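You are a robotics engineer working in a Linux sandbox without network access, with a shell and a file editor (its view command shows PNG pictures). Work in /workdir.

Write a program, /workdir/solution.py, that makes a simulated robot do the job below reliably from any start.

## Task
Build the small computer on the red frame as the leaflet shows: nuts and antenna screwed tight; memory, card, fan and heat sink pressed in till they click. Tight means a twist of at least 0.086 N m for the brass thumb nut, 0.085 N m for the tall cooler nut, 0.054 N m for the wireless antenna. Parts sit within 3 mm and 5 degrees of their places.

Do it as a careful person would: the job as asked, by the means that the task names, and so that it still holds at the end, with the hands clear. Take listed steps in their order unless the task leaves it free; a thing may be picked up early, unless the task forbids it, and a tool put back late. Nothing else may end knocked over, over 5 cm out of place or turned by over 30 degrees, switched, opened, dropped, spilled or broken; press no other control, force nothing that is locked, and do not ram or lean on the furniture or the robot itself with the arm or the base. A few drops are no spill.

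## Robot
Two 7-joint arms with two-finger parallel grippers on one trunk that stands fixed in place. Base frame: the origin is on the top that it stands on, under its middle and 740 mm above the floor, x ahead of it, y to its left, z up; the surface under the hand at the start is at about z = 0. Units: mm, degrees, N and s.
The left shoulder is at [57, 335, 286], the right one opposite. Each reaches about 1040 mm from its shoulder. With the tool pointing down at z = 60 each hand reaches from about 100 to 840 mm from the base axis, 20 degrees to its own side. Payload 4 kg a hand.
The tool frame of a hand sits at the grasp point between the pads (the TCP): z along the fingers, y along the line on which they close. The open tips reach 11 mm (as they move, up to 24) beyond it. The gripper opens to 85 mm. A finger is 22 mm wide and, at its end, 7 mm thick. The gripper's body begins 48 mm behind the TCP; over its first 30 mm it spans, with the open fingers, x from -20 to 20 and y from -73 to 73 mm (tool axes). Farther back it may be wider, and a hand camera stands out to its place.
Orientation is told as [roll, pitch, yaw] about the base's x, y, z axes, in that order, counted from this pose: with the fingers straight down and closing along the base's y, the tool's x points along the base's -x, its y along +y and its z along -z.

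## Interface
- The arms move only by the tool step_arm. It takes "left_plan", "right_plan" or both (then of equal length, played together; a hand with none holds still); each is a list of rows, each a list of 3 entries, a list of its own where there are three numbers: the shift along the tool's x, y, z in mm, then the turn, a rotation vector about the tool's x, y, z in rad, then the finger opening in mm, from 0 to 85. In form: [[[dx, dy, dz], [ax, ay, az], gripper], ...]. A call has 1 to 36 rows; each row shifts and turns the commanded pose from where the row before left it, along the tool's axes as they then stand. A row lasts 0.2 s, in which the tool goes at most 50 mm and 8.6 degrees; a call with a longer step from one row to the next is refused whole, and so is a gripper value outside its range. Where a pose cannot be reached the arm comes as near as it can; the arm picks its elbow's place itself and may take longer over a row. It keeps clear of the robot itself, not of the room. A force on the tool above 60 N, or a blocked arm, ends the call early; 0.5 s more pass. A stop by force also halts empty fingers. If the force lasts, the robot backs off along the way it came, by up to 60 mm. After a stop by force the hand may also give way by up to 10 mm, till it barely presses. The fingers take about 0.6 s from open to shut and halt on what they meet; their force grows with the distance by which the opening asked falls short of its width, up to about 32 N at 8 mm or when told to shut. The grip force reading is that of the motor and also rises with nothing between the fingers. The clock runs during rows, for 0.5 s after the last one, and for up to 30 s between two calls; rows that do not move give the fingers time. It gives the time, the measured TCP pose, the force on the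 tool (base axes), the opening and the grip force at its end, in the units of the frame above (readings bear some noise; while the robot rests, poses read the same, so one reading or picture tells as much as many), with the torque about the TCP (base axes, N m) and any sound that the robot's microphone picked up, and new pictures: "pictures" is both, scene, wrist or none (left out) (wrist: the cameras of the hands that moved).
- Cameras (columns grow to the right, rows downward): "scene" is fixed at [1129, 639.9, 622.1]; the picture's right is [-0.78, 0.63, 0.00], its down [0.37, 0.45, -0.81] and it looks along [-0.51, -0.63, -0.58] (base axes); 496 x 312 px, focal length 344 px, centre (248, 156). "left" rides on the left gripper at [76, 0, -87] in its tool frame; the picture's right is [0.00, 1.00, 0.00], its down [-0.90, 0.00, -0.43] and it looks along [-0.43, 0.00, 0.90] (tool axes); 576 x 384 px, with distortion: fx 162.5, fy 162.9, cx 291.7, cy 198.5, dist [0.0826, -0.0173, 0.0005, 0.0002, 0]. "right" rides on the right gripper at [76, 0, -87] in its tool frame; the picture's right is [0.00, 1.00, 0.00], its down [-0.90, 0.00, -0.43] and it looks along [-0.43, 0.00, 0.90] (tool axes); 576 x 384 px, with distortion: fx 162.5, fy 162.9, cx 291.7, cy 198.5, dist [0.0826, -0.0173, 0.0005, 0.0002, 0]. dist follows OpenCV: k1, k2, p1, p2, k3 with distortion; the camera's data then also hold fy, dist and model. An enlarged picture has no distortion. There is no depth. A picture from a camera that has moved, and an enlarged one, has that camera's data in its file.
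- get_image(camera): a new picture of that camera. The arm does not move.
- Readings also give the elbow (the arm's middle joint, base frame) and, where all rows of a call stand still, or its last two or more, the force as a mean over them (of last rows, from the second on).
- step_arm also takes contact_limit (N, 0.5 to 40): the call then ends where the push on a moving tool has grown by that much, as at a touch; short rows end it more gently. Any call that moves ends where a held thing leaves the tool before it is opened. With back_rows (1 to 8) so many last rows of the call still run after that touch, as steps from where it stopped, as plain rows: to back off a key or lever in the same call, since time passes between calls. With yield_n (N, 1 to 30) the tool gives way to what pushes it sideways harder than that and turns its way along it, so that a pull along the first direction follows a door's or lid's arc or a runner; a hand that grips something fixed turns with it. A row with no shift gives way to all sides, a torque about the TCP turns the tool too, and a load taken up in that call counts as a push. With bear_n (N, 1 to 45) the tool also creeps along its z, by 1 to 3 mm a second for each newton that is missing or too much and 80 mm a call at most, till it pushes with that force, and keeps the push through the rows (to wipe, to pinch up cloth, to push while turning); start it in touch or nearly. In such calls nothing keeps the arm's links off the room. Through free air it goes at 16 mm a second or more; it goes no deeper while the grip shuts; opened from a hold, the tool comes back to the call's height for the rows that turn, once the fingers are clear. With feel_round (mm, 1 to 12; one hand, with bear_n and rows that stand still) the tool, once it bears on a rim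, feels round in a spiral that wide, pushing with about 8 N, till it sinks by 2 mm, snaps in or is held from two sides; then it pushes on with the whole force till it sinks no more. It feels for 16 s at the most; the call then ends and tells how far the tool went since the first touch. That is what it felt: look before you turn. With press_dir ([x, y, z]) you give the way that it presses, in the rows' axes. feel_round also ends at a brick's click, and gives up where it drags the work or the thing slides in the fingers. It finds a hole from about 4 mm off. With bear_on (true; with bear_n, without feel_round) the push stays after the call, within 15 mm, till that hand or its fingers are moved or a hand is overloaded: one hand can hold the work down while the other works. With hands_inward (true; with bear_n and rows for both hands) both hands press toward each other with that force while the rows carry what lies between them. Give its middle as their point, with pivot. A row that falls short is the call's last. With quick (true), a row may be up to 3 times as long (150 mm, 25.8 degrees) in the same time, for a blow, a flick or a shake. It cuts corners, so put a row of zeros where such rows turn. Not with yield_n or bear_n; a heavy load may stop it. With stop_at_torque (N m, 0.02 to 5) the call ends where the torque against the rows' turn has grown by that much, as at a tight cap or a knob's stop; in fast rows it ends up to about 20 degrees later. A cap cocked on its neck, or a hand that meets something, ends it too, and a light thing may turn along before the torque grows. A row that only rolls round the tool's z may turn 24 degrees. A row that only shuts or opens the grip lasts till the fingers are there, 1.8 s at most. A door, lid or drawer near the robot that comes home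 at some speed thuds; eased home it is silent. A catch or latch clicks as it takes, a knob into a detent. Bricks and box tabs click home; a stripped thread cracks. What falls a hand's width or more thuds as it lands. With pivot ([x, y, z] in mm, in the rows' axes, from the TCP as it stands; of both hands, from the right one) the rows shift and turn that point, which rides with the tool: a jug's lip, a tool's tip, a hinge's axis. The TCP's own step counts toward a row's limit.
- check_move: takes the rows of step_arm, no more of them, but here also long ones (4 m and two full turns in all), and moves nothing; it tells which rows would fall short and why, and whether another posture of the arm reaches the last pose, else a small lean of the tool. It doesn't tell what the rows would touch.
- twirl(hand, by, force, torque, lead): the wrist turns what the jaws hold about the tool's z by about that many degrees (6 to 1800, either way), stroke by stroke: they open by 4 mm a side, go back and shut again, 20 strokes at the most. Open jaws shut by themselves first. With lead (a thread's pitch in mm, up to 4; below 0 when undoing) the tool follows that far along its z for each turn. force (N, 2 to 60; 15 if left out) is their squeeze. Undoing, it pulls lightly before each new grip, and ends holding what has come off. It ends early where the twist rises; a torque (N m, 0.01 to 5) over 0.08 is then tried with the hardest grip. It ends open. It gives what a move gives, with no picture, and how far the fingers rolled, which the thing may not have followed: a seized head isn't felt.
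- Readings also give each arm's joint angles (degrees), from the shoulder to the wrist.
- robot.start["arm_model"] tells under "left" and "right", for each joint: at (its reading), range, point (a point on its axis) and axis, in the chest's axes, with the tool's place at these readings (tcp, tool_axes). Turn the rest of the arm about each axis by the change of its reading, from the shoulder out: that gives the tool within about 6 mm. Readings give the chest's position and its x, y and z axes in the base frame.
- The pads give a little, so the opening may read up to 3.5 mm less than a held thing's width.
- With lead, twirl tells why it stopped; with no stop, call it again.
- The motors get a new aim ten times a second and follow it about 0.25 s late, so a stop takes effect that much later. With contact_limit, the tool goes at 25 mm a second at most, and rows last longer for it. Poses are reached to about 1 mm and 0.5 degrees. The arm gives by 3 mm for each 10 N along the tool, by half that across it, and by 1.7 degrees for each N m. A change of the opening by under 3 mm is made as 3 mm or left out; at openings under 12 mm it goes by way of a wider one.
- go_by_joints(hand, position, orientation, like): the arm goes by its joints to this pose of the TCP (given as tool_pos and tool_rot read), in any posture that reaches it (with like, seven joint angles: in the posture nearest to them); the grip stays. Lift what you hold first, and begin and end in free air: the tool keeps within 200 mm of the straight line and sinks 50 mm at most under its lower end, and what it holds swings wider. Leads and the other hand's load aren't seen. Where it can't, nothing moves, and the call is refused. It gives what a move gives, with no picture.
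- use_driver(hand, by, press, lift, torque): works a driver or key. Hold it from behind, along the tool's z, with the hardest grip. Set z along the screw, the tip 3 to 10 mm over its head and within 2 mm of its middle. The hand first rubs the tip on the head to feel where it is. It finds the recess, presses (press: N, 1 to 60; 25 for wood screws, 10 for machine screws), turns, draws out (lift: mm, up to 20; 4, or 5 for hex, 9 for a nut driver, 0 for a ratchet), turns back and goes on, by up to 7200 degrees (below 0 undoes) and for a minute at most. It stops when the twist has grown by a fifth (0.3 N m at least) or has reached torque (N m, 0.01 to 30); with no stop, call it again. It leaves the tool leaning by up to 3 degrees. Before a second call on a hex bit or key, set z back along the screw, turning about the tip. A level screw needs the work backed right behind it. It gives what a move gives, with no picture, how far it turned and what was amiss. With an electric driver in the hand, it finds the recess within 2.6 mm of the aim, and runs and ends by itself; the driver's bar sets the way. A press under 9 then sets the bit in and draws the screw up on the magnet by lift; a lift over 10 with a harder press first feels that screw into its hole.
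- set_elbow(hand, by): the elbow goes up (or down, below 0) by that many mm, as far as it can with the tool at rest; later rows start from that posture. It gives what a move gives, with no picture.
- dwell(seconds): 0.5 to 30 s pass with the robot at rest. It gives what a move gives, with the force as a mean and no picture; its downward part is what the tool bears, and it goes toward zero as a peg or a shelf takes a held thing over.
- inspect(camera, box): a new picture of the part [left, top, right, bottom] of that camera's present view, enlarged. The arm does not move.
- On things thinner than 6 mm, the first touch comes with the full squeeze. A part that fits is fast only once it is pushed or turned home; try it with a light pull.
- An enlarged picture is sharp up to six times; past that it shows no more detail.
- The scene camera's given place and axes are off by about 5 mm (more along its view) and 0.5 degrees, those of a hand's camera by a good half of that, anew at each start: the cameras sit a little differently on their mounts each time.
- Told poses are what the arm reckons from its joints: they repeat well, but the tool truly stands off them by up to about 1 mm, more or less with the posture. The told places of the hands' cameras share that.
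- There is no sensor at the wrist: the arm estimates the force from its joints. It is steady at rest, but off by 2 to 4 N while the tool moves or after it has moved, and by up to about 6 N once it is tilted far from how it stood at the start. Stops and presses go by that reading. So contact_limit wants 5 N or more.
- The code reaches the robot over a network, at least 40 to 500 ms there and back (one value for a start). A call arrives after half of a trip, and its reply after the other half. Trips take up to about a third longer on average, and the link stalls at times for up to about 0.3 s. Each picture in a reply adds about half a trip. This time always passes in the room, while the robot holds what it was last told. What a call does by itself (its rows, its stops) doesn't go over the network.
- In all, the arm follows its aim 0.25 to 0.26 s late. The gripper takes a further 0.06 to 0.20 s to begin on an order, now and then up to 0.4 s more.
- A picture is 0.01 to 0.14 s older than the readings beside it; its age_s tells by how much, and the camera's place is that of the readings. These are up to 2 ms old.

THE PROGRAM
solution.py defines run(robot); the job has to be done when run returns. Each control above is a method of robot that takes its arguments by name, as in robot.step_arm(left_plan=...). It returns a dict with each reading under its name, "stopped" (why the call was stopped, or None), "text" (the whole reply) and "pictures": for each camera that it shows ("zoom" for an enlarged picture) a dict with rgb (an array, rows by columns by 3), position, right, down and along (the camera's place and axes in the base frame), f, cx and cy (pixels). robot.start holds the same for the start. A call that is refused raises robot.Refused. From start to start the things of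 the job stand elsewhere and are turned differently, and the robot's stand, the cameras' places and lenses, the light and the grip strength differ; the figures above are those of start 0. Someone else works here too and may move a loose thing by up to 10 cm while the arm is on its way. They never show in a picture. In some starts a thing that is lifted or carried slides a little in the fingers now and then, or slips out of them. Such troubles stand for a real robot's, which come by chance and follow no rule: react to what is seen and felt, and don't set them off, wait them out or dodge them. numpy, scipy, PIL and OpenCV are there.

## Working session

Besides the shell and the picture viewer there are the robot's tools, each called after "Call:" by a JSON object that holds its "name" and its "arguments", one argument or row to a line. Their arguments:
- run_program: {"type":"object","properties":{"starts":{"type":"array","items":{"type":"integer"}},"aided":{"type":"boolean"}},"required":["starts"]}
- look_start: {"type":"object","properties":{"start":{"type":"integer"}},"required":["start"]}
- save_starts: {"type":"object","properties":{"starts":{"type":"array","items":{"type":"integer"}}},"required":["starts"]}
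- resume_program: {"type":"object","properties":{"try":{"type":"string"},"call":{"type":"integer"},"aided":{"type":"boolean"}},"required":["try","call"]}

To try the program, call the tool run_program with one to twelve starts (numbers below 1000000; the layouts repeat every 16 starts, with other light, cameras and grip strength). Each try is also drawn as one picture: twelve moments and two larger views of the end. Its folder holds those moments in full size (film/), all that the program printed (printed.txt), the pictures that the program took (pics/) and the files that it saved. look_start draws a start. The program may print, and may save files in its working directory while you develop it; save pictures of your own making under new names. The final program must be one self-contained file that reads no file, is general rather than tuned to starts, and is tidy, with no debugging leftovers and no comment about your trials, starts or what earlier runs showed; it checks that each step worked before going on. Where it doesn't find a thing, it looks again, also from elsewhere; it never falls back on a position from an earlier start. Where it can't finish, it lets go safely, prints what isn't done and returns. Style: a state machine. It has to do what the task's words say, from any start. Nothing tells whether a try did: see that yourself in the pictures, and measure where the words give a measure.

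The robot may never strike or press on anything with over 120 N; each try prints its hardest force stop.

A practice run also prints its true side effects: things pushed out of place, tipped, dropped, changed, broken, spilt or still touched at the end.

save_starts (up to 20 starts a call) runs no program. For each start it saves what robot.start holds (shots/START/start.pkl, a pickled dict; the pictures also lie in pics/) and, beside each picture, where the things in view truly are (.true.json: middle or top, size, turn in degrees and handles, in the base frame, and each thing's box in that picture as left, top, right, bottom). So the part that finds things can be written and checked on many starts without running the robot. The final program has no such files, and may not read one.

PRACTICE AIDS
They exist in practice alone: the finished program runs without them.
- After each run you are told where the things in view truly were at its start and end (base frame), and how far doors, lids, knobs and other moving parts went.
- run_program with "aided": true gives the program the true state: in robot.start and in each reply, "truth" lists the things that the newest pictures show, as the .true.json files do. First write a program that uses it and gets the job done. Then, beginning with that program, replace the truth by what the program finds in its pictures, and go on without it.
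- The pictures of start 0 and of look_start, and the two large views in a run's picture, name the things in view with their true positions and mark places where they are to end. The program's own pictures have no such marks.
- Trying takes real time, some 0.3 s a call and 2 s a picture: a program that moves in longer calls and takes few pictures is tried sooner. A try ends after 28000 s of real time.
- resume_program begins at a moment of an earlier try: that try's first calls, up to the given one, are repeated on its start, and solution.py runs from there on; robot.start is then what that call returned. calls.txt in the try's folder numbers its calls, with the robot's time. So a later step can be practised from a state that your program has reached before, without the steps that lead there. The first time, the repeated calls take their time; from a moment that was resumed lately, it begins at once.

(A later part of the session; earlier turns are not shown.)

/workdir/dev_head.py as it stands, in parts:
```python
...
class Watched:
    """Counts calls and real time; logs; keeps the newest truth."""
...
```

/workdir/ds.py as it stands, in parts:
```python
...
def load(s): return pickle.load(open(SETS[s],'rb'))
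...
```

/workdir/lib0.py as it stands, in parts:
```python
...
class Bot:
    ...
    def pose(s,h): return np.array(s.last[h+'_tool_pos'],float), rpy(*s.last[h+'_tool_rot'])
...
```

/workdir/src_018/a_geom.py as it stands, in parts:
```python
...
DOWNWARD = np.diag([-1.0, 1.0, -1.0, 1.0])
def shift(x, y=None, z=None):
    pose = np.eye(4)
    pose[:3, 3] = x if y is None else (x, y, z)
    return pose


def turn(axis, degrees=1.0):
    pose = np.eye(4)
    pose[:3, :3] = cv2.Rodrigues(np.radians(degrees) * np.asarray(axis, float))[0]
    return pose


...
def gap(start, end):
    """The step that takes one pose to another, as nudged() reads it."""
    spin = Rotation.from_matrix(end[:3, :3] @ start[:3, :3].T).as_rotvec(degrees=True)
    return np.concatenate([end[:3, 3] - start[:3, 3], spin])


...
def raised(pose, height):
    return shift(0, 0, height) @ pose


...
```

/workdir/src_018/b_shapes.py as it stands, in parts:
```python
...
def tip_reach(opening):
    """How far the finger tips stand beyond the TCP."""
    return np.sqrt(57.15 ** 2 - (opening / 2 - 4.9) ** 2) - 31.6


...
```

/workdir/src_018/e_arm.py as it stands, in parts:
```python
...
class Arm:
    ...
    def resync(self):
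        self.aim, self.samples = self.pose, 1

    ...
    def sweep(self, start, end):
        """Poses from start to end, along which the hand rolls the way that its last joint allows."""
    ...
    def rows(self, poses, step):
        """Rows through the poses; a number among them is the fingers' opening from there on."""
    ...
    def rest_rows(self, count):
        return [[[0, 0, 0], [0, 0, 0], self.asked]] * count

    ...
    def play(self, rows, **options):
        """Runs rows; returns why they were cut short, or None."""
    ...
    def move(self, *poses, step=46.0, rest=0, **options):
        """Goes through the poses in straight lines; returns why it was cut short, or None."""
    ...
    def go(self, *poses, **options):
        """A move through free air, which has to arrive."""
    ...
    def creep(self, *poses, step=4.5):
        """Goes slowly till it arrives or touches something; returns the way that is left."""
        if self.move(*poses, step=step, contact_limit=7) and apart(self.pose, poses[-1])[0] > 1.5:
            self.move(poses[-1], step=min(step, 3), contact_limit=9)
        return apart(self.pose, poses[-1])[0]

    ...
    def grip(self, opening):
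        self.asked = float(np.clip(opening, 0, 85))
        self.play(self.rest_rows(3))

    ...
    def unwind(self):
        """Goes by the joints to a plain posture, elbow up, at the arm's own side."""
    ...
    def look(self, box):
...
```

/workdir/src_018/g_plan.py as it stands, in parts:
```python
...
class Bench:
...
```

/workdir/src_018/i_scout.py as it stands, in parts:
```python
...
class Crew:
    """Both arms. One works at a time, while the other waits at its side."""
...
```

View /workdir/v/a.png

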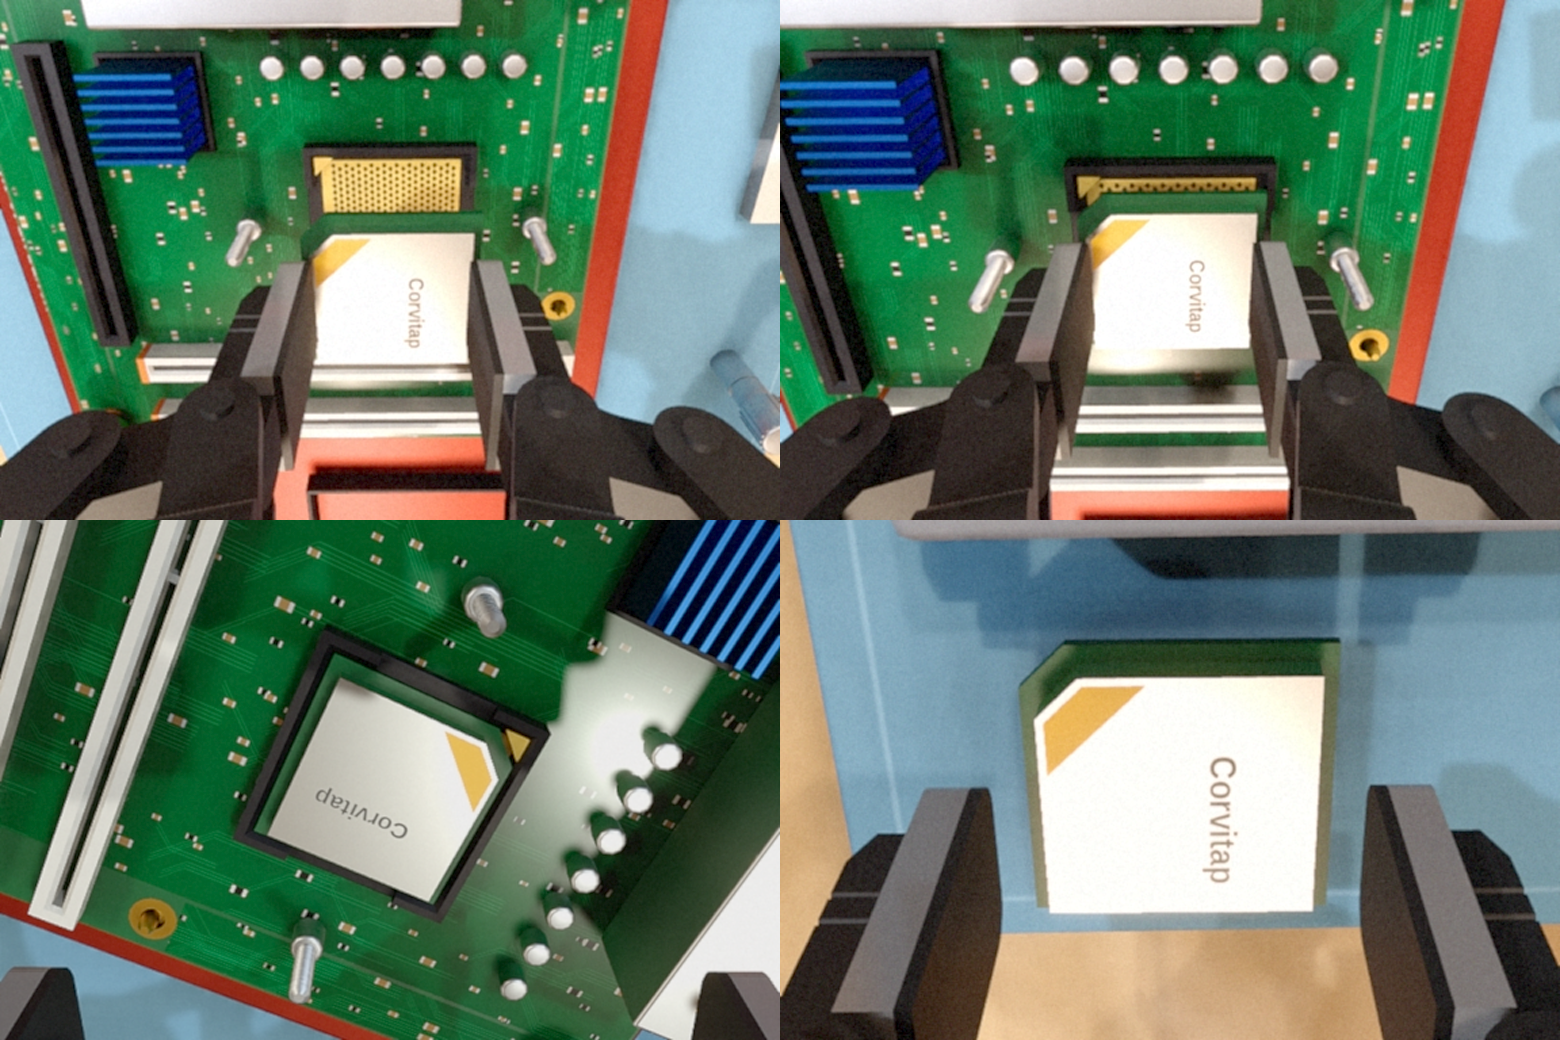

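```bash
cd /workdir && for s in 53 59 60; do echo ---- $s; python3 lg.py 018_start$s 0 9999 n | awk '/== choose processor/{p=1} /== choose cooler/{p=0} p' | grep -v "== recover\|== locate\|== carry\|ALIGN\|CONFIRM\|== pick" | cut -c1-130 | head -48; done
```

```text
---- 53
== choose processor t593
 MATCH processor True pic 79 0.93 [780 369.9 18.6] err [-0 -0.1] foot -0.4 yaw +0.1 tilt 0/0
#215 t612 l 5 cl7} [778.0 370.1 42.7] [-0.1 5.1 -179.9] F [0.1 1.0 -0.5] w 43.7 J7 15.8
#216 t613 l 3 [778.1 370.1 42.7] [-0.1 5.1 -179.9] F [0.1 0.5 -0.1] w 34.9 J7 15.8
 FOLLOW pic 82 first err [0.1 0.1] foot -0.4 yaw +0.1 tilt 0/0
#218 t615 l 4 cl22} [778.4 369.8 61.1] [-0.1 5.1 -180.0] F [0.2 0.3 -1.7] w 34.9 J7 15.2
== put_down processor t615
 FOLLOW pic 83 slid 0.2 0.5 err [-0.4 -0.5] foot -0.2 yaw +0.3 tilt 0/0
#221 t620 l 4 cl7} [619.3 280.4 32.9] [0.1 5.4 -179.8] F [0.7 1.1 1.1] w 34.9 J7 21.9 STOP 4: touch
#222 t621 l 2 cl9} [619.4 280.3 32.8] [0.1 5.4 179.7] F [-0.4 0.8 7.3] w 34.9 J7 22.4
== let_go processor t621
 HEIGHT -23.1 rest 0.0 []
#223 t623 l 3 [619.2 280.4 32.8] [0.1 5.3 179.6] F [0.3 1.4 0.7] w 42.8 J7 22.3
#225 t625 l 3 [619.5 280.4 47.0] [0.1 5.4 179.6] F [0.4 1.7 -1.3] w 42.8 J7 21.5
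 MATCH processor True pic 84 0.98 [621.1 279.9 8.8] err [0.1 -0.1] foot -0.2 yaw -0.4 tilt 0/0
#232 t638 l 5 cl7} [621.0 282.0 32.7] [-0.1 4.7 89.8] F [-0.2 1.6 0.0] w 42.8 J7 99.1
#233 t639 l 3 [620.9 282.0 33.0] [0.0 4.7 89.8] F [-0.2 1.3 0.6] w 34.9 J7 99.0
 FOLLOW pic 87 first err [-0 -0] foot -0.1 yaw +0.6 tilt 0/0
#235 t641 l 4 cl22} [620.4 282.0 50.8] [0.0 4.7 89.8] F [-0.1 1.1 -1.4] w 34.9 J7 99.4
== line_up processor t641
 FOLLOW pic 88 slid 0.3 0.1 err [0.2 0.3] foot -0.7 yaw +0.8 tilt 0/1
 FOLLOW pic 89 slid 0.3 0.2 err [-0.3 -0.1] foot +0.3 yaw +0.8 tilt 0/1
== seat processor t646
#240 t648 l 2 [660.5 -68.4 62.0] [-0.2 4.5 89.7] F [0.9 0.4 0.4] w 0.0 J7 62.5 STOP 2: the held thing left the tool
== set_back processor t648 it slipped out of the fingers
#241 t649 l 3 [660.6 -68.3 62.3] [-0.2 4.5 89.7] F [1.3 0.7 0.8] w 14.1 J7 62.5
 MATCH processor True pic 91 0.66 [645.4 -67.9 34.4] err [-0.6 1.1] foot +0.4 yaw -0.1 tilt 0/0
#251 t671 r 4 cl7} [645.8 -68.5 58.9] [0.1 -0.1 -177.2] F [-1.5 -0.8 0.0] w 43.7 J7 -22.6
#252 t673 r 3 [645.9 -68.2 59.1] [0.1 0.0 -177.2] F [-1.6 -0.7 0.2] w 34.4 J7 -22.7
 FOLLOW pic 94 first err [-0.1 1 ] foot +0.4 yaw -0.1 tilt 0/0
#254 t674 r 4 cl22} [645.8 -68.0 77.1] [0.0 0.0 -177.2] F [-0.2 -0.1 -1.6] w 34.4 J7 -22.6
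== put_down processor t674
 FOLLOW pic 95 slid 0.1 0.1 err [0.2 0.9] foot -0.5 yaw +0.3 tilt 0/0
#257 t679 r 5 cl7} [585.5 -248.2 33.5] [0.2 0.0 -179.8] F [-1.0 -0.9 1.4] w 34.4 J7 -10.8 STOP 5: touch
#258 t680 r 2 cl9} [585.5 -248.3 33.4] [0.0 0.2 179.9] F [-1.0 -0.9 8.1] w 34.4 J7 -11.0
== let_go processor t680
 HEIGHT -22.8 rest 0.0 ['snap']
#259 t682 r 3 [585.3 -248.3 33.5] [0.0 0.2 179.9] F [-0.6 0.1 1.6] w 43.3 J7 -10.9
#261 t684 r 3 [585.2 -248.4 45.3] [0.0 0.2 179.9] F [-1.2 -1.4 -2.2] w 43.3 J7 -10.8
 MATCH processor True pic 96 0.97 [585.2 -248.2 9.1] err [0.2 0.8] foot +0.1 yaw -0.2 tilt 0/0
#268 t698 r 4 cl7} [584.4 -248.4 32.9] [-0.2 0.1 -90.2] F [-1.2 -0.2 1.5] w 43.3 J7 62.0
#269 t699 r 3 [585.7 -247.8 35.8] [0.1 0.1 -90.2] F [-0.8 -0.5 4.9] w 0.0 J7 62.0
#270 t701 r 3 [586.0 -248.3 36.1] [0.2 -0.2 -90.2] F [-1.1 -0.5 1.2] w 42.4 J7 61.8
== set_back processor t701 the fingers did not shut on it
 MATCH processor True pic 99 0.91 [580.8 -247.6 8.6] err [-0.2 0.4] foot -0.4 yaw -0.4 tilt 0/0
#277 t713 r 4 cl7} [580.8 -247.6 32.3] [0.1 -0.1 -90.5] F [-1.3 -1.8 1.3] w 42.8 J7 61.5
#278 t714 r 3 [580.9 -247.3 33.2] [0.1 -0.1 -90.5] F [-1.2 -1.9 1.9] w 35.3 J7 61.5
 FOLLOW pic 102 first err [-0.3 0.4] foot -0.6 yaw +0.5 tilt 0/0
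---- 59
== choose processor t588
 MATCH processor True pic 76 0.87 [780 370.1 18.3] err [0 0.1] foot -0.7 yaw +0.5 tilt 0/0
#200 t609 l 5 cl7} [777.2 370.8 41.3] [-0.1 5.0 -179.5] F [-0.4 1.2 -0.8] w 43.3 J7 10.7
#201 t610 l 3 [778.1 370.0 42.3] [-0.1 5.1 -179.6] F [-1.2 1.9 1.9] w 35.3 J7 10.6
 FOLLOW pic 79 first err [-0.2 -0 ] foot -0.5 yaw +0.4 tilt 0/0
#203 t612 l 4 cl22} [777.8 370.8 60.3] [-0.1 5.1 -179.5] F [-2.8 1.1 -2.6] w 35.3 J7 10.4
== put_down processor t612
 FOLLOW pic 80 slid 0.1 0.2 err [-0.9 0.3] foot -1.0 yaw +0.0 tilt 0/0
#206 t619 l 5 cl7} [560.8 -210.0 32.8] [0.1 5.2 135.0] F [-1.2 2.6 2.2] w 35.3 J7 1.4 STOP 5: touch
#207 t620 l 2 cl9} [560.8 -210.1 32.6] [-0.1 5.0 134.9] F [-1.1 2.2 4.6] w 35.3 J7 1.2
== let_go processor t620
 HEIGHT -22.9 rest 0.0 []
#208 t622 l 3 [560.7 -210.0 32.6] [-0.1 5.0 134.9] F [-0.8 2.3 0.5] w 42.9 J7 1.2
#210 t624 l 3 [560.9 -210.3 45.8] [-0.1 4.9 134.9] F [-0.8 0.0 0.9] w 42.9 J7 1.1
 MATCH processor True pic 81 0.91 [562.1 -210.7 9 ] err [0.1 0.3] foot +0.0 yaw -0.6 tilt 0/0
#218 t643 r 4 cl7} [562.4 -210.4 32.9] [0.0 -0.4 -135.5] F [-1.3 0.1 1.4] w 42.9 J7 20.5
#219 t645 r 3 [563.0 -210.3 35.4] [0.2 -0.1 -135.6] F [-0.3 0.9 2.9] w 0.0 J7 20.4
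#220 t647 r 3 [562.8 -210.3 35.4] [0.3 0.0 -135.6] F [-0.5 1.1 -1.0] w 43.3 J7 20.4
== set_back processor t647 the fingers did not shut on it
 MATCH processor True pic 84 0.89 [558.8 -206.2 9 ] err [-0.2 0.8] foot -0.0 yaw -0.5 tilt 0/0
#227 t659 r 4 cl7} [559.2 -205.5 32.8] [0.2 0.0 -135.5] F [-0.1 1.6 0.0] w 43.3 J7 20.1
#228 t661 r 3 [559.1 -205.6 32.7] [0.2 -0.1 -135.5] F [0.2 1.4 0.2] w 35.0 J7 20.1
 FOLLOW pic 87 first err [-0 1.1] foot -0.0 yaw -0.6 tilt 0/0
#230 t662 r 4 cl22} [559.2 -205.8 50.8] [0.1 0.0 -135.5] F [-0.3 1.0 -0.9] w 35.0 J7 20.5
== line_up processor t662
#231 t666 r 12 [660.7 -68.5 88.4] [-0.3 0.1 -90.2] F [-1.1 2.0 -1.0] w 0.0 J7 56.6 STOP 12: the held thing left the tool
== set_back processor t666 it slipped out of the fingers
#232 t667 r 3 [660.7 -68.8 88.3] [-0.3 0.1 -90.3] F [-0.7 2.0 -1.7] w 14.1 J7 56.6
 MATCH processor True pic 89 0.71 [657.1 -51.9 34.8] err [0.1 0.1] foot +0.8 yaw +0.2 tilt 0/0
#241 t681 r 4 cl7} [657.0 -51.6 57.9] [0.0 -0.1 -97.8] F [-0.7 0.6 0.6] w 43.3 J7 48.7
#242 t682 r 3 [657.3 -52.0 58.2] [0.1 -0.1 -97.9] F [0.4 1.0 -0.5] w 35.3 J7 47.9
 FOLLOW pic 92 first err [-0.1 1.2] foot +0.8 yaw -1.1 tilt 0/0
#244 t684 r 4 cl22} [657.1 -51.8 76.0] [0.1 0.0 -97.8] F [-1.7 1.5 -1.6] w 35.3 J7 48.2
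== line_up processor t684
#245 t685 r 4 [660.5 -70.1 88.5] [-0.1 0.1 -89.7] F [-0.6 1.2 0.6] w 0.0 J7 57.3 STOP 4: the held thing left the tool
== set_back processor t685 it slipped out of the fingers
#246 t687 r 3 [660.5 -70.2 88.6] [-0.1 0.1 -89.7] F [-0.8 1.0 0.3] w 14.1 J7 57.3
 MATCH processor True pic 94 0.66 [656.8 -63.1 33.6] err [-0.2 0.9] foot -0.2 yaw -0.5 tilt 4/4
== set_back processor t694 there is no way to take it to its place
 MATCH processor True pic 96 0.71 [656.7 -63.2 33.5] err [-0.3 0.8] foot +0.2 yaw -0.5 tilt 4/4
== set_back processor t700 there is no way to take it to its place
---- 60
== choose processor t662
 MATCH processor True pic 78 0.86 [630.6 420.1 19.5] err [0.6 0.1] foot +0.5 yaw +0.1 tilt 0/0
#206 t681 l 4 cl7} [630.1 419.4 43.5] [0.1 -0.1 90.1] F [-1.3 0.6 1.2] w 43.5 J7 76.6
#207 t684 l 3 [631.0 419.1 46.2] [0.1 0.1 90.1] F [-1.1 -1.4 3.6] w 0.0 J7 76.9
#208 t686 l 3 [630.8 419.5 46.0] [0.4 0.2 90.1] F [-0.5 1.1 0.5] w 43.5 J7 77.1
== set_back processor t686 the fingers did not shut on it
 MATCH processor True pic 81 0.94 [623.2 420 19.2] err [0.2 0 ] foot +0.2 yaw +0.5 tilt 0/0
#215 t702 l 4 cl7} [622.7 419.2 42.8] [0.4 0.2 89.7] F [-0.5 -0.5 1.3] w 43.2 J7 77.5
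#216 t705 l 3 [623.2 419.4 46.2] [0.2 0.1 89.7] F [-1.8 -1.3 4.9] w 0.0 J7 77.4
#217 t707 l 3 [623.0 419.5 46.4] [0.2 0.1 89.7] F [0.0 -1.2 0.3] w 42.8 J7 77.5
== set_back processor t707 the fingers did not shut on it
 MATCH processor True pic 84 0.73 [605.7 420.7 15.1] err [0.7 0.7] foot +0.0 yaw +0.2 tilt 18/18
== set_back processor t714 there is no way to take it to its place
#222 t718 l 3 [595.9 418.3 92.0] [0.0 -0.2 -171.0] F [0.7 -1.6 -0.4] w 85.2 J7 -4.8
 MATCH processor True pic 86 0.85 [605.6 420.6 15.2] err [0.6 0.6] foot +0.0 yaw +0.2 tilt 18/18
== set_back processor t722 there is no way to take it to its place
 MATCH processor True pic 88 0.87 [605.6 420.6 15.4] err [0.6 0.6] foot +0.2 yaw +0.2 tilt 18/18
== set_back processor t730 there is no way to take it to its place
```

```bash
cd /workdir && cat dev_head.py build.sh; python3 - <<'E'
import json,glob
for s in range(16):
    o={}
    for f in glob.glob(f'shots/{s}/pics/*.true.json'):
        for t in json.load(open(f))['things']:
            if 'processor' in t['name'] or 'mother' in t['name']: o[t['name']]=(t['centre'],t['yaw'],t['size'])
    print(s,o)
E
```

```text
# ======== development harness ========
import os, pickle, sys, time, traceback
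np.set_printoptions(precision=1, suppress=True, linewidth=200)
TRUE_NAMES={MOTHERBOARD:'mother',SUPPLY:'power',CARD:'card',DRIVE:'drive',MEMORY:'memory',COOLER:'cooler block',FAN:'fan',PROCESSOR:'processor',HEAT_SINK:'sink',THUMB_NUT:'thumb',TALL_NUT:'tall',ANTENNA:'antenna'}
class Watchdog(BaseException): pass
class Watched:
    """Counts calls and real time; logs; keeps the newest truth."""
    def __init__(s,robot,calls,minutes):
        s.r,s.left,s.end=robot,calls,time.time()+60*minutes; s.start,s.Refused=robot.start,robot.Refused; s.truth=[]; s.n=0; s.t=0
        s.log=open('log.txt','w'); s.seen={}
    def say(s,*a): print(*a,file=s.log,flush=True)
    def __getattr__(s,name):
        def call(**k):
            s.n+=1
            if s.n>s.left or time.time()>s.end: raise Watchdog()
            try: r=getattr(s.r,name)(**k)
            except s.Refused as e: s.say('#%d'%s.n,name,'REFUSED',e); raise
            s.t=r.get('time',s.t); t=r.get('truth')
            if t is not None and r.get('pictures'):
                s.truth=t if isinstance(t,list) else t['things']
                for x in s.truth: s.seen[(x['name'],tuple(x['centre']))]=x
            h=k.get('hand') or k.get('camera') or ('left' if 'left_plan' in k else 'right')
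            if name!='inspect' and h!='scene':
                extra=' | '.join(l for l in r['text'].split('\n') if not re.match(r'(left|right)_|chest|time|(left|right) joints|truth',l)).split('; the commanded')[0][:230]
                s.say('#%d t%.0f'%(s.n,s.t),name[:5],h[0],len(k.get(h+'_plan',())),{a:b for a,b in k.items() if a in('contact_limit','bear_n','feel_round','torque','by')} or '',r[h+'_tool_pos'],r[h+'_tool_rot'],'F',r[h+'_force'],'w',r[h+'_grip_width'],'J7',r[h+'_joint angles'][6],extra)
            else: s.say('#%d t%.0f'%(s.n,s.t),name,h,k.get('box'))
            return r
        return call
def frozen(v): return {k:x for k,x in v.__dict__.items() if k not in('smooth','hsv','edges')}
def true_error(w,thing,pose=None):
    pose=thing.pose if pose is None else pose; m=carry(pose,thing.shape.middle)
    ts=[t for t in w.truth if TRUE_NAMES.get(thing.kind,'~') in t['name']]
    if not ts: return 'no truth'
    t=min(ts,key=lambda t:np.linalg.norm(m-t['centre'])); n=thing.kind.turns
    yaw=wrapped((heading(pose[:3,0])-t['yaw']+90)*n)/n if n else 0
    return 'err %s foot %+.1f yaw %+.1f tilt %.0f/%.0f'%((m-t['centre'])[:2],thing.shape.heights(pose)[0]-t['foot_top_z'][0],yaw,angle_between(pose[:3,2],Z),t['tilt'])
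def dump_bench(b):
    tag=lambda t:(t.kind.name if t.kind else None,t.shape.bounds,t.pose)
    return dict(frame=b.frame.pose,mat=b.mat.pose,fixtures=[tag(t) for t in b.fixtures],loose=[tag(t) for t in b.loose],mounted=[tag(t) for t in b.mounted])
#!/bin/sh
cd /workdir
if [ -n "$1" ]; then cat src/*.py dev_head.py $1 > solution.py; else cat src/*.py > solution.py; fi
python3 -m py_compile solution.py
0 {'mini motherboard': ([725.0, -295.0, 46.0], 90.0, [170.0, 170.0, 39.0]), 'processor chip': ([780.0, 370.0, 19.0], 90.0, [40.0, 40.0, 6.0])}
1 {'mini motherboard': ([675.0, -245.0, 46.0], 90.0, [170.0, 170.0, 39.0]), 'processor chip': ([730.0, 420.0, 19.0], 90.0, [40.0, 40.0, 6.0])}
2 {'mini motherboard': ([675.0, -345.0, 46.0], 90.0, [170.0, 170.0, 39.0]), 'processor chip': ([730.0, 320.0, 19.0], 90.0, [40.0, 40.0, 6.0])}
3 {'mini motherboard': ([725.0, -295.0, 46.0], 90.0, [170.0, 170.0, 39.0]), 'processor chip': ([780.0, 370.0, 19.0], 90.0, [40.0, 40.0, 6.0])}
4 {'mini motherboard': ([625.0, -295.0, 46.0], 90.0, [170.0, 170.0, 39.0]), 'processor chip': ([680.0, 370.0, 19.0], 90.0, [40.0, 40.0, 6.0])}
5 {'mini motherboard': ([725.0, -295.0, 46.0], 90.0, [170.0, 170.0, 39.0]), 'processor chip': ([780.0, 370.0, 19.0], 90.0, [40.0, 40.0, 6.0])}
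6 {'mini motherboard': ([675.0, -345.0, 46.0], 90.0, [170.0, 170.0, 39.0]), 'processor chip': ([730.0, 320.0, 19.0], 90.0, [40.0, 40.0, 6.0])}
7 {'mini motherboard': ([625.0, -295.0, 46.0], 90.0, [170.0, 170.0, 39.0]), 'processor chip': ([680.0, 370.0, 19.0], 90.0, [40.0, 40.0, 6.0])}
8 {'mini motherboard': ([725.0, -295.0, 46.0], 90.0, [170.0, 170.0, 39.0]), 'processor chip': ([780.0, 370.0, 19.0], 90.0, [40.0, 40.0, 6.0])}
9 {'mini motherboard': ([675.0, -345.0, 46.0], 90.0, [170.0, 170.0, 39.0]), 'processor chip': ([730.0, 320.0, 19.0], 90.0, [40.0, 40.0, 6.0])}
10 {'mini motherboard': ([625.0, -345.0, 46.0], 90.0, [170.0, 170.0, 39.0]), 'processor chip': ([680.0, 320.0, 19.0], 90.0, [40.0, 40.0, 6.0])}
11 {'mini motherboard': ([725.0, -295.0, 46.0], 90.0, [170.0, 170.0, 39.0]), 'processor chip': ([780.0, 370.0, 19.0], 90.0, [40.0, 40.0, 6.0])}
12 {'mini motherboard': ([575.0, -245.0, 46.0], 90.0, [170.0, 170.0, 39.0]), 'processor chip': ([630.0, 420.0, 19.0], 90.0, [40.0, 40.0, 6.0])}
13 {'mini motherboard': ([725.0, -295.0, 46.0], 90.0, [170.0, 170.0, 39.0]), 'processor chip': ([780.0, 370.0, 19.0], 90.0, [40.0, 40.0, 6.0])}
14 {'mini motherboard': ([725.0, -295.0, 46.0], 90.0, [170.0, 170.0, 39.0]), 'processor chip': ([780.0, 370.0, 19.0], 90.0, [40.0, 40.0, 6.0])}
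15 {'mini motherboard': ([625.0, -295.0, 46.0], 90.0, [170.0, 170.0, 39.0]), 'processor chip': ([680.0, 370.0, 19.0], 90.0, [40.0, 40.0, 6.0])}
```

```bash
cd /workdir && cat > x60.py <<'E'

START=int(os.getcwd().split('start')[-1]) if 'start' in os.getcwd() else 0
def run(robot):
    w=Watched(robot,400,9); b=Bench(); c=Crew(w,b); L,R=c.arms
    off={2:(-50,-50),4:(-100,0),7:(-100,0),10:(-100,-50),12:(-150,50),15:(-100,0)}[START]
    def down(x,y,z,yaw=90): return shift(x,y,z)@turn(Z,yaw)@DOWNWARD
    def settle(a,goal):
        for _ in range(3):
            m=gap(a.pose,goal)[:3]
            if np.abs(m).max()<.25: break
            a.aim=a.pose; a.play(a.rows([goal],5)+a.rest_rows(1)); a.aim=goal
    def touch(a,p): a.creep(raised(p,-8),step=3); z=a.pose[2,3]; a.resync(); a.move(raised(a.pose,14)); return z
    def where(a,name):
        a.look([150,100,430,290]); t=[t for t in w.truth if name in t['name']][0]; return np.array(t['centre']),t['tilt'],t['yaw']
    try:
        if START==12:
            a=R; a.unwind(); x,y=725-25+off[0],-295-5+off[1]
            a.go(0,*a.sweep(a.aim,down(x,y,130,-90)),down(x,y,75,-90),rest=2); p,_,_=where(a,'mother'); x,y=p[0]-25,p[1]-5; print(p)
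            for o,yaw in ((0,-90),(20,-90),(35,-90),(41,-90),(50,-90),(41,-180),(35,-180),(0,-180)):
                a.go(raised(a.aim,25)); a.grip(o); a.go(down(x,y,95,yaw),down(x,y,62,yaw),rest=2); settle(a,down(x,y,62,yaw))
                z=touch(a,down(x,y,52,yaw)); print(o,yaw,'w %.1f z %.1f model tip %.1f'%(a.opening,z,z-tip_reach(a.opening)))
            return
        a=L; a.unwind(); x,y=780+off[0],370+off[1]; asked={2:0,4:0,7:32,10:32,15:0}[START]
        a.go(0,*a.sweep(a.aim,down(x,y,130)),down(x,y,62),rest=2); p,_,_=where(a,'processor'); a.go(down(*p[:2],54),rest=2)
        z0=touch(a,down(*p[:2],46)); print('touch %.1f'%z0,p)
        for depth in {15:(9,8,7.5,7,6.5,6,5.5)}.get(START,(6,5.3,4.7,4.1,3.5,2.9,2.3)):
            a.grip(48 if START==15 else 43); p,tilt,yaw=where(a,'processor')
            if tilt>2 or abs(p[0]-x)>10: print('lost',p,tilt); break
            g=down(*p[:2],z0-(tip_reach(0)-tip_reach(35))-depth,yaw); a.go(raised(g,10),rest=1); a.creep(g); settle(a,g); z1=a.pose[2,3]
            a.grip(asked); a.play(a.rest_rows(3)); z2,w2,f=a.pose[2,3],a.opening,a.force[2]; a.resync()
            a.move(raised(g,14),step=5); a.move(shift(0,30,0)@raised(g,14),raised(g,14),rest=2); w3=a.opening; q,t,_=where(a,'processor')
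            print('depth %.1f real %.1f rise %.1f w %.1f Fz %.1f | lifted w %.1f'%(depth,depth+g[2,3]-z1,z2-z1,w2,f,w3),q-p,t)
            a.creep(g); a.grip(46); a.go(raised(g,16))
    except Watchdog: print('WATCHDOG')
    except Exception: print(traceback.format_exc()[-400:])
E
./build.sh x60.py
```

```text
(no output)
```

Call:
{"name": "run_program", "arguments": {
  "starts": [2,4,7,10,12,15],
  "aided": true
}}

```text
start 2: the program ran to its end; ended at 121 s after 102 calls; force stops 0; side effects: none; picture: runs/019_start2/film.png
truly, at the start (base frame, mm): small power supply middle [700.0, 250.0, 26.0], turned 90.0 degrees; mini motherboard middle [675.0, -345.0, 46.0], turned 90.0 degrees; processor chip middle [730.0, 320.0, 19.0], turned 90.0 degrees; copper cooler block middle [515.0, -430.0, 19.0], turned 90.0 degrees; storage drive middle [490.0, 150.0, 56.0], turned 90.0 degrees; storage drive middle [490.0, 255.0, 56.0], turned 90.0 degrees; brass thumb nut middle [442.0, 258.0, 7.0], turned -94.0 degrees; brass thumb nut middle [516.0, 289.0, 14.0], turned 91.0 degrees; tall cooler nut middle [485.0, -5.0, 25.0], turned 90.0 degrees; tall cooler nut middle [485.0, 55.0, 25.0], turned 90.0 degrees; memory module middle [685.0, 130.0, 25.0], turned 90.0 degrees; memory module middle [685.0, 175.0, 25.0], turned 90.0 degrees; cooler fan middle [449.0, -343.0, 12.0], turned -89.0 degrees; chipset heat sink middle [509.0, -118.0, 15.0], turned 172.0 degrees; slim graphics card middle [469.0, -210.0, 14.0], turned 3.0 degrees; wireless antenna middle [545.0, 325.0, 35.0], turned 90.0 degrees
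truly, at the end (base frame, mm): small power supply middle [700.0, 250.0, 26.0], turned 90.0 degrees; mini motherboard middle [675.0, -345.0, 46.0], turned 90.0 degrees; processor chip middle [726.0, 320.0, 19.0], turned 90.0 degrees; copper cooler block middle [515.0, -430.0, 19.0], turned 90.0 degrees; storage drive middle [490.0, 150.0, 56.0], turned 90.0 degrees; storage drive middle [490.0, 255.0, 56.0], turned 90.0 degrees; brass thumb nut middle [442.0, 258.0, 7.0], turned -94.0 degrees; brass thumb nut middle [516.0, 289.0, 14.0], turned 90.0 degrees; tall cooler nut middle [485.0, -5.0, 25.0], turned 90.0 degrees; tall cooler nut middle [485.0, 55.0, 25.0], turned 90.0 degrees; memory module middle [685.0, 130.0, 25.0], turned 90.0 degrees; memory module middle [685.0, 175.0, 25.0], turned 90.0 degrees; cooler fan middle [449.0, -343.0, 12.0], turned -89.0 degrees; chipset heat sink middle [509.0, -118.0, 15.0], turned 172.0 degrees; slim graphics card middle [469.0, -210.0, 14.0], turned 3.0 degrees; wireless antenna middle [545.0, 325.0, 35.0], turned 90.0 degrees
touch 45.8 [730. 320.  19.]
depth 6.0 real 6.2 rise 1.7 w 37.6 Fz 2.6 | lifted w 37.2 [-1.  0. 12.] 2
depth 5.3 real 4.3 rise 0.5 w 34.8 Fz 3.4 | lifted w 34.8 [-1.  0. 12.] 1
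depth 4.7 real 4.8 rise 1.3 w 34.8 Fz 2.1 | lifted w 34.8 [-1.  0. 12.] 0
depth 4.1 real 3.9 rise 0.8 w 34.8 Fz 3.1 | lifted w 34.8 [-1.  1. 12.] 0
depth 3.5 real 3.6 rise 0.4 w 34.8 Fz 1.7 | lifted w 34.8 [-1.  1. 14.] 0
depth 2.9 real 2.9 rise 0.2 w 34.8 Fz 1.2 | lifted w 34.8 [-1.  0. 14.] 0
depth 2.3 real 2.5 rise 0.2 w 34.8 Fz 0.9 | lifted w 34.8 [-1. -1. 14.] 0

start 4: the program ran to its end; ended at 146 s after 110 calls; force stops 0; side effects: none; picture: runs/019_start4/film.png
truly, at the start (base frame, mm): small power supply middle [650.0, 300.0, 26.0], turned 90.0 degrees; mini motherboard middle [625.0, -295.0, 46.0], turned 90.0 degrees; processor chip middle [680.0, 370.0, 19.0], turned 90.0 degrees; copper cooler block middle [465.0, -380.0, 19.0], turned 90.0 degrees; storage drive middle [440.0, 200.0, 56.0], turned 90.0 degrees; storage drive middle [440.0, 305.0, 56.0], turned 90.0 degrees; brass thumb nut middle [574.0, 320.0, 14.0], turned 83.0 degrees; brass thumb nut middle [715.0, 129.0, 14.0], turned 87.0 degrees; tall cooler nut middle [435.0, 45.0, 25.0], turned 90.0 degrees; tall cooler nut middle [435.0, 105.0, 25.0], turned 90.0 degrees; memory module middle [635.0, 180.0, 25.0], turned 90.0 degrees; memory module middle [635.0, 225.0, 25.0], turned 90.0 degrees; cooler fan middle [419.0, -279.0, 14.0], turned 58.0 degrees; chipset heat sink middle [578.0, -188.0, 15.0], turned 142.0 degrees; slim graphics card middle [357.0, -145.0, 8.0], turned -83.0 degrees; wireless antenna middle [495.0, 375.0, 35.0], turned 90.0 degrees
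truly, at the end (base frame, mm): small power supply middle [650.0, 300.0, 26.0], turned 90.0 degrees; mini motherboard middle [625.0, -295.0, 46.0], turned 90.0 degrees; processor chip middle [678.0, 369.0, 19.0], turned 90.0 degrees; copper cooler block middle [465.0, -380.0, 19.0], turned 90.0 degrees; storage drive middle [440.0, 200.0, 56.0], turned 90.0 degrees; storage drive middle [440.0, 305.0, 56.0], turned 90.0 degrees; brass thumb nut middle [574.0, 320.0, 14.0], turned 83.0 degrees; brass thumb nut middle [715.0, 129.0, 14.0], turned 87.0 degrees; tall cooler nut middle [435.0, 45.0, 25.0], turned 90.0 degrees; tall cooler nut middle [435.0, 105.0, 25.0], turned 90.0 degrees; memory module middle [635.0, 180.0, 25.0], turned 90.0 degrees; memory module middle [635.0, 225.0, 25.0], turned 90.0 degrees; cooler fan middle [419.0, -279.0, 14.0], turned 58.0 degrees; chipset heat sink middle [578.0, -188.0, 15.0], turned 142.0 degrees; slim graphics card middle [357.0, -145.0, 8.0], turned -83.0 degrees; wireless antenna middle [495.0, 375.0, 35.0], turned 90.0 degrees
touch 45.2 [680. 370.  19.]
depth 6.0 real 6.0 rise 1.4 w 37.6 Fz 1.6 | lifted w 37.6 [-1.  0. 12.] 3
depth 5.3 real 5.5 rise 1.3 w 37.6 Fz 1.4 | lifted w 37.6 [-1.  0. 13.] 3
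depth 4.7 real 4.7 rise 0.5 w 38.0 Fz -1.5 | lifted w 38.0 [ 0. -1. 14.] 4
depth 4.1 real 4.0 rise 0.3 w 34.6 Fz -0.7 | lifted w 34.6 [ 0. -1. 14.] 1
depth 3.5 real 2.7 rise 0.1 w 34.6 Fz -2.2 | lifted w 34.6 [ 1.  1. 13.] 1
depth 2.9 real 2.3 rise -0.2 w 34.6 Fz -1.9 | lifted w 34.6 [ 0.  1. 13.] 1
depth 2.3 real 2.0 rise 3.3 w 0.0 Fz 3.0 | lifted w 0.0 [-4.  0.  0.] 0

start 7: the program ran to its end; ended at 142 s after 109 calls; force stops 0; side effects: none; picture: runs/019_start7/film.png
truly, at the start (base frame, mm): small power supply middle [650.0, 300.0, 26.0], turned 90.0 degrees; mini motherboard middle [625.0, -295.0, 46.0], turned 90.0 degrees; processor chip middle [680.0, 370.0, 19.0], turned 90.0 degrees; copper cooler block middle [465.0, -380.0, 19.0], turned 90.0 degrees; storage drive middle [440.0, 200.0, 56.0], turned 90.0 degrees; storage drive middle [440.0, 305.0, 56.0], turned 90.0 degrees; brass thumb nut middle [371.0, 384.0, 8.0], turned -85.0 degrees; brass thumb nut middle [587.0, 358.0, 14.0], turned -48.0 degrees; tall cooler nut middle [435.0, 45.0, 25.0], turned 90.0 degrees; tall cooler nut middle [435.0, 105.0, 25.0], turned 90.0 degrees; memory module middle [635.0, 180.0, 25.0], turned 90.0 degrees; memory module middle [635.0, 225.0, 25.0], turned 90.0 degrees; cooler fan middle [365.0, -261.0, 8.0], turned -100.0 degrees; chipset heat sink middle [503.0, -281.0, 15.0], turned 66.0 degrees; slim graphics card middle [435.0, -75.0, 38.0], turned 90.0 degrees; wireless antenna middle [495.0, 375.0, 35.0], turned 90.0 degrees
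truly, at the end (base frame, mm): small power supply middle [650.0, 300.0, 26.0], turned 90.0 degrees; mini motherboard middle [625.0, -295.0, 46.0], turned 90.0 degrees; processor chip middle [678.0, 372.0, 19.0], turned 90.0 degrees; copper cooler block middle [465.0, -380.0, 19.0], turned 90.0 degrees; storage drive middle [440.0, 200.0, 56.0], turned 90.0 degrees; storage drive middle [440.0, 305.0, 56.0], turned 90.0 degrees; brass thumb nut middle [371.0, 384.0, 8.0], turned -85.0 degrees; brass thumb nut middle [587.0, 358.0, 14.0], turned -48.0 degrees; tall cooler nut middle [435.0, 45.0, 25.0], turned 90.0 degrees; tall cooler nut middle [435.0, 105.0, 25.0], turned 90.0 degrees; memory module middle [635.0, 180.0, 25.0], turned 90.0 degrees; memory module middle [635.0, 225.0, 25.0], turned 90.0 degrees; cooler fan middle [365.0, -261.0, 8.0], turned -100.0 degrees; chipset heat sink middle [503.0, -281.0, 15.0], turned 66.0 degrees; slim graphics card middle [435.0, -75.0, 38.0], turned 90.0 degrees; wireless antenna middle [495.0, 375.0, 35.0], turned 90.0 degrees
touch 45.2 [680. 370.  19.]
depth 6.0 real 5.7 rise 1.2 w 37.2 Fz 2.4 | lifted w 37.2 [-2.  0. 12.] 2
depth 5.3 real 5.5 rise 1.1 w 37.2 Fz 1.8 | lifted w 37.2 [-2.  0. 13.] 2
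depth 4.7 real 5.0 rise 0.8 w 34.8 Fz 2.3 | lifted w 34.8 [ 0.  1. 13.] 1
depth 4.1 real 3.7 rise 0.1 w 34.8 Fz 1.7 | lifted w 34.8 [-1.  1. 13.] 1
depth 3.5 real 3.4 rise 0.2 w 34.8 Fz -0.4 | lifted w 34.8 [-1. -1. 14.] 0
depth 2.9 real 2.9 rise 0.0 w 34.8 Fz 1.4 | lifted w 34.8 [ 0.  0. 14.] 1
depth 2.3 real 2.5 rise 0.0 w 34.8 Fz 0.0 | lifted w 34.8 [ 0.  0. 14.] 1

start 10: the program ran to its end; ended at 118 s after 106 calls; force stops 0; side effects: none; picture: runs/019_start10/film.png
truly, at the start (base frame, mm): small power supply middle [684.0, 229.0, 26.0], turned -79.0 degrees; mini motherboard middle [625.0, -345.0, 46.0], turned 90.0 degrees; processor chip middle [680.0, 320.0, 19.0], turned 90.0 degrees; copper cooler block middle [465.0, -430.0, 19.0], turned 90.0 degrees; storage drive middle [440.0, 150.0, 56.0], turned 90.0 degrees; storage drive middle [440.0, 255.0, 56.0], turned 90.0 degrees; brass thumb nut middle [372.0, 134.0, 8.0], turned -124.0 degrees; brass thumb nut middle [724.0, 63.0, 14.0], turned 130.0 degrees; tall cooler nut middle [435.0, -5.0, 25.0], turned 90.0 degrees; tall cooler nut middle [435.0, 55.0, 25.0], turned 90.0 degrees; memory module middle [635.0, 130.0, 25.0], turned 90.0 degrees; memory module middle [635.0, 175.0, 25.0], turned 90.0 degrees; cooler fan middle [435.0, -275.0, 14.0], turned -77.0 degrees; chipset heat sink middle [366.0, -339.0, 9.0], turned 17.0 degrees; slim graphics card middle [435.0, -125.0, 38.0], turned 90.0 degrees; wireless antenna middle [495.0, 325.0, 35.0], turned 90.0 degrees
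truly, at the end (base frame, mm): small power supply middle [684.0, 229.0, 26.0], turned -79.0 degrees; mini motherboard middle [625.0, -345.0, 46.0], turned 90.0 degrees; processor chip middle [678.0, 329.0, 19.0], turned 89.0 degrees; copper cooler block middle [465.0, -430.0, 19.0], turned 90.0 degrees; storage drive middle [440.0, 150.0, 56.0], turned 90.0 degrees; storage drive middle [440.0, 255.0, 56.0], turned 90.0 degrees; brass thumb nut middle [372.0, 134.0, 8.0], turned -124.0 degrees; brass thumb nut middle [724.0, 63.0, 14.0], turned 130.0 degrees; tall cooler nut middle [435.0, -5.0, 25.0], turned 90.0 degrees; tall cooler nut middle [435.0, 55.0, 25.0], turned 90.0 degrees; memory module middle [635.0, 130.0, 25.0], turned 90.0 degrees; memory module middle [635.0, 175.0, 25.0], turned 90.0 degrees; cooler fan middle [435.0, -275.0, 14.0], turned -77.0 degrees; chipset heat sink middle [366.0, -339.0, 9.0], turned 17.0 degrees; slim graphics card middle [435.0, -125.0, 38.0], turned 90.0 degrees; wireless antenna middle [495.0, 325.0, 35.0], turned 90.0 degrees
touch 46.8 [680. 320.  19.]
depth 6.0 real 5.9 rise 1.1 w 37.5 Fz 2.4 | lifted w 37.5 [-1.  0. 12.] 2
depth 5.3 real 4.4 rise -0.2 w 37.2 Fz 0.2 | lifted w 37.2 [-1.  0. 13.] 2
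depth 4.7 real 4.7 rise 0.4 w 34.8 Fz 2.7 | lifted w 31.2 [1. 9. 0.] 0
depth 4.1 real 4.0 rise 0.3 w 35.1 Fz -0.7 | lifted w 35.1 [ 0. -1. 13.] 0
depth 3.5 real 3.5 rise -0.1 w 35.1 Fz 0.3 | lifted w 35.1 [ 0. -1. 15.] 0
depth 2.9 real 2.9 rise 0.0 w 34.8 Fz -0.6 | lifted w 34.8 [ 0.  0. 14.] 0
depth 2.3 real 2.4 rise -0.1 w 34.8 Fz -0.4 | lifted w 34.8 [ 0.  0. 14.] 0

start 12: the program ran to its end; ended at 98 s after 75 calls; force stops 0; side effects: none; picture: runs/019_start12/film.png
truly, at the start (base frame, mm): small power supply middle [600.0, 350.0, 26.0], turned 90.0 degrees; mini motherboard middle [575.0, -245.0, 46.0], turned 90.0 degrees; processor chip middle [630.0, 420.0, 19.0], turned 90.0 degrees; copper cooler block middle [415.0, -330.0, 19.0], turned 90.0 degrees; storage drive middle [390.0, 250.0, 56.0], turned 90.0 degrees; storage drive middle [390.0, 355.0, 56.0], turned 90.0 degrees; brass thumb nut middle [448.0, 479.0, 8.0], turned -174.0 degrees; brass thumb nut middle [375.0, 426.0, 14.0], turned 112.0 degrees; tall cooler nut middle [385.0, 95.0, 25.0], turned 90.0 degrees; tall cooler nut middle [385.0, 155.0, 25.0], turned 90.0 degrees; memory module middle [585.0, 230.0, 25.0], turned 90.0 degrees; memory module middle [585.0, 275.0, 25.0], turned 90.0 degrees; cooler fan middle [448.0, -258.0, 14.0], turned -108.0 degrees; chipset heat sink middle [303.0, -271.0, 9.0], turned -83.0 degrees; slim graphics card middle [342.0, -114.0, 13.0], turned -81.0 degrees; wireless antenna middle [445.0, 425.0, 35.0], turned 90.0 degrees
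truly, at the end (base frame, mm): small power supply middle [600.0, 350.0, 26.0], turned 90.0 degrees; mini motherboard middle [574.0, -241.0, 46.0], turned 89.0 degrees; processor chip middle [630.0, 420.0, 19.0], turned 90.0 degrees; copper cooler block middle [415.0, -330.0, 19.0], turned 90.0 degrees; storage drive middle [390.0, 250.0, 56.0], turned 90.0 degrees; storage drive middle [390.0, 355.0, 56.0], turned 90.0 degrees; brass thumb nut middle [448.0, 479.0, 8.0], turned -174.0 degrees; brass thumb nut middle [375.0, 426.0, 14.0], turned 112.0 degrees; tall cooler nut middle [385.0, 95.0, 25.0], turned 90.0 degrees; tall cooler nut middle [385.0, 155.0, 25.0], turned 90.0 degrees; memory module middle [585.0, 230.0, 25.0], turned 90.0 degrees; memory module middle [585.0, 275.0, 25.0], turned 90.0 degrees; cooler fan middle [448.0, -258.0, 14.0], turned -108.0 degrees; chipset heat sink middle [303.0, -271.0, 9.0], turned -83.0 degrees; slim graphics card middle [342.0, -114.0, 13.0], turned -81.0 degrees; wireless antenna middle [445.0, 425.0, 35.0], turned 90.0 degrees
[ 575. -245.   46.]
0 -90 w 0.0 z 54.1 model tip 28.8
20 -90 w 20.0 z 54.5 model tip 29.2
35 -90 w 34.8 z 53.4 model tip 29.2
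41 -90 w 40.8 z 52.7 model tip 29.3
50 -90 w 49.6 z 48.6 model tip 26.6
41 -180 w 40.8 z 54.6 model tip 31.2
35 -180 w 34.8 z 53.8 model tip 29.6
0 -180 w 0.0 z 54.0 model tip 28.7

start 15: the program ran to its end; ended at 128 s after 106 calls; force stops 0; side effects: none; picture: runs/019_start15/film.png
truly, at the start (base frame, mm): small power supply middle [650.0, 300.0, 26.0], turned 90.0 degrees; mini motherboard middle [625.0, -295.0, 46.0], turned 90.0 degrees; processor chip middle [680.0, 370.0, 19.0], turned 90.0 degrees; copper cooler block middle [465.0, -380.0, 19.0], turned 90.0 degrees; storage drive middle [440.0, 200.0, 56.0], turned 90.0 degrees; storage drive middle [440.0, 305.0, 56.0], turned 90.0 degrees; brass thumb nut middle [420.0, 421.0, 7.0], turned 180.0 degrees; brass thumb nut middle [597.0, 427.0, 8.0], turned 122.0 degrees; tall cooler nut middle [435.0, 45.0, 25.0], turned 90.0 degrees; tall cooler nut middle [435.0, 105.0, 25.0], turned 90.0 degrees; memory module middle [635.0, 180.0, 25.0], turned 90.0 degrees; memory module middle [635.0, 225.0, 25.0], turned 90.0 degrees; cooler fan middle [399.0, -246.0, 13.0], turned -117.0 degrees; chipset heat sink middle [516.0, -217.0, 15.0], turned 102.0 degrees; slim graphics card middle [382.0, -106.0, 12.0], turned -91.0 degrees; wireless antenna middle [495.0, 375.0, 35.0], turned 90.0 degrees
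truly, at the end (base frame, mm): small power supply middle [650.0, 300.0, 26.0], turned 90.0 degrees; mini motherboard middle [625.0, -295.0, 46.0], turned 90.0 degrees; processor chip middle [679.0, 370.0, 19.0], turned 90.0 degrees; copper cooler block middle [465.0, -380.0, 19.0], turned 90.0 degrees; storage drive middle [440.0, 200.0, 56.0], turned 90.0 degrees; storage drive middle [440.0, 305.0, 56.0], turned 90.0 degrees; brass thumb nut middle [420.0, 421.0, 7.0], turned 180.0 degrees; brass thumb nut middle [597.0, 427.0, 8.0], turned 122.0 degrees; tall cooler nut middle [435.0, 45.0, 25.0], turned 90.0 degrees; tall cooler nut middle [435.0, 105.0, 25.0], turned 90.0 degrees; memory module middle [635.0, 180.0, 25.0], turned 90.0 degrees; memory module middle [635.0, 225.0, 25.0], turned 90.0 degrees; cooler fan middle [399.0, -246.0, 13.0], turned -117.0 degrees; chipset heat sink middle [516.0, -217.0, 15.0], turned 102.0 degrees; slim graphics card middle [382.0, -106.0, 12.0], turned -91.0 degrees; wireless antenna middle [495.0, 375.0, 35.0], turned 90.0 degrees
touch 46.1 [680. 370.  19.]
depth 9.0 real 8.9 rise 0.1 w 39.9 Fz 2.3 | lifted w 39.9 [ 0. -1. 14.] 1
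depth 8.0 real 7.9 rise 0.3 w 39.9 Fz 0.6 | lifted w 39.9 [ 0.  0. 14.] 1
depth 7.5 real 6.5 rise 0.2 w 39.9 Fz 4.8 | lifted w 39.9 [ 0.  1. 13.] 0
depth 7.0 real 7.4 rise 0.2 w 39.9 Fz 2.0 | lifted w 39.9 [ 0.  0. 14.] 2
depth 6.5 real 6.8 rise 2.0 w 37.5 Fz 2.9 | lifted w 37.5 [-1.  0. 12.] 2
depth 6.0 real 5.5 rise 1.0 w 37.2 Fz 2.6 | lifted w 37.2 [-1.  0. 12.] 2
depth 5.5 real 5.6 rise 1.8 w 34.8 Fz 3.4 | lifted w 34.8 [-1.  1. 11.] 1
```

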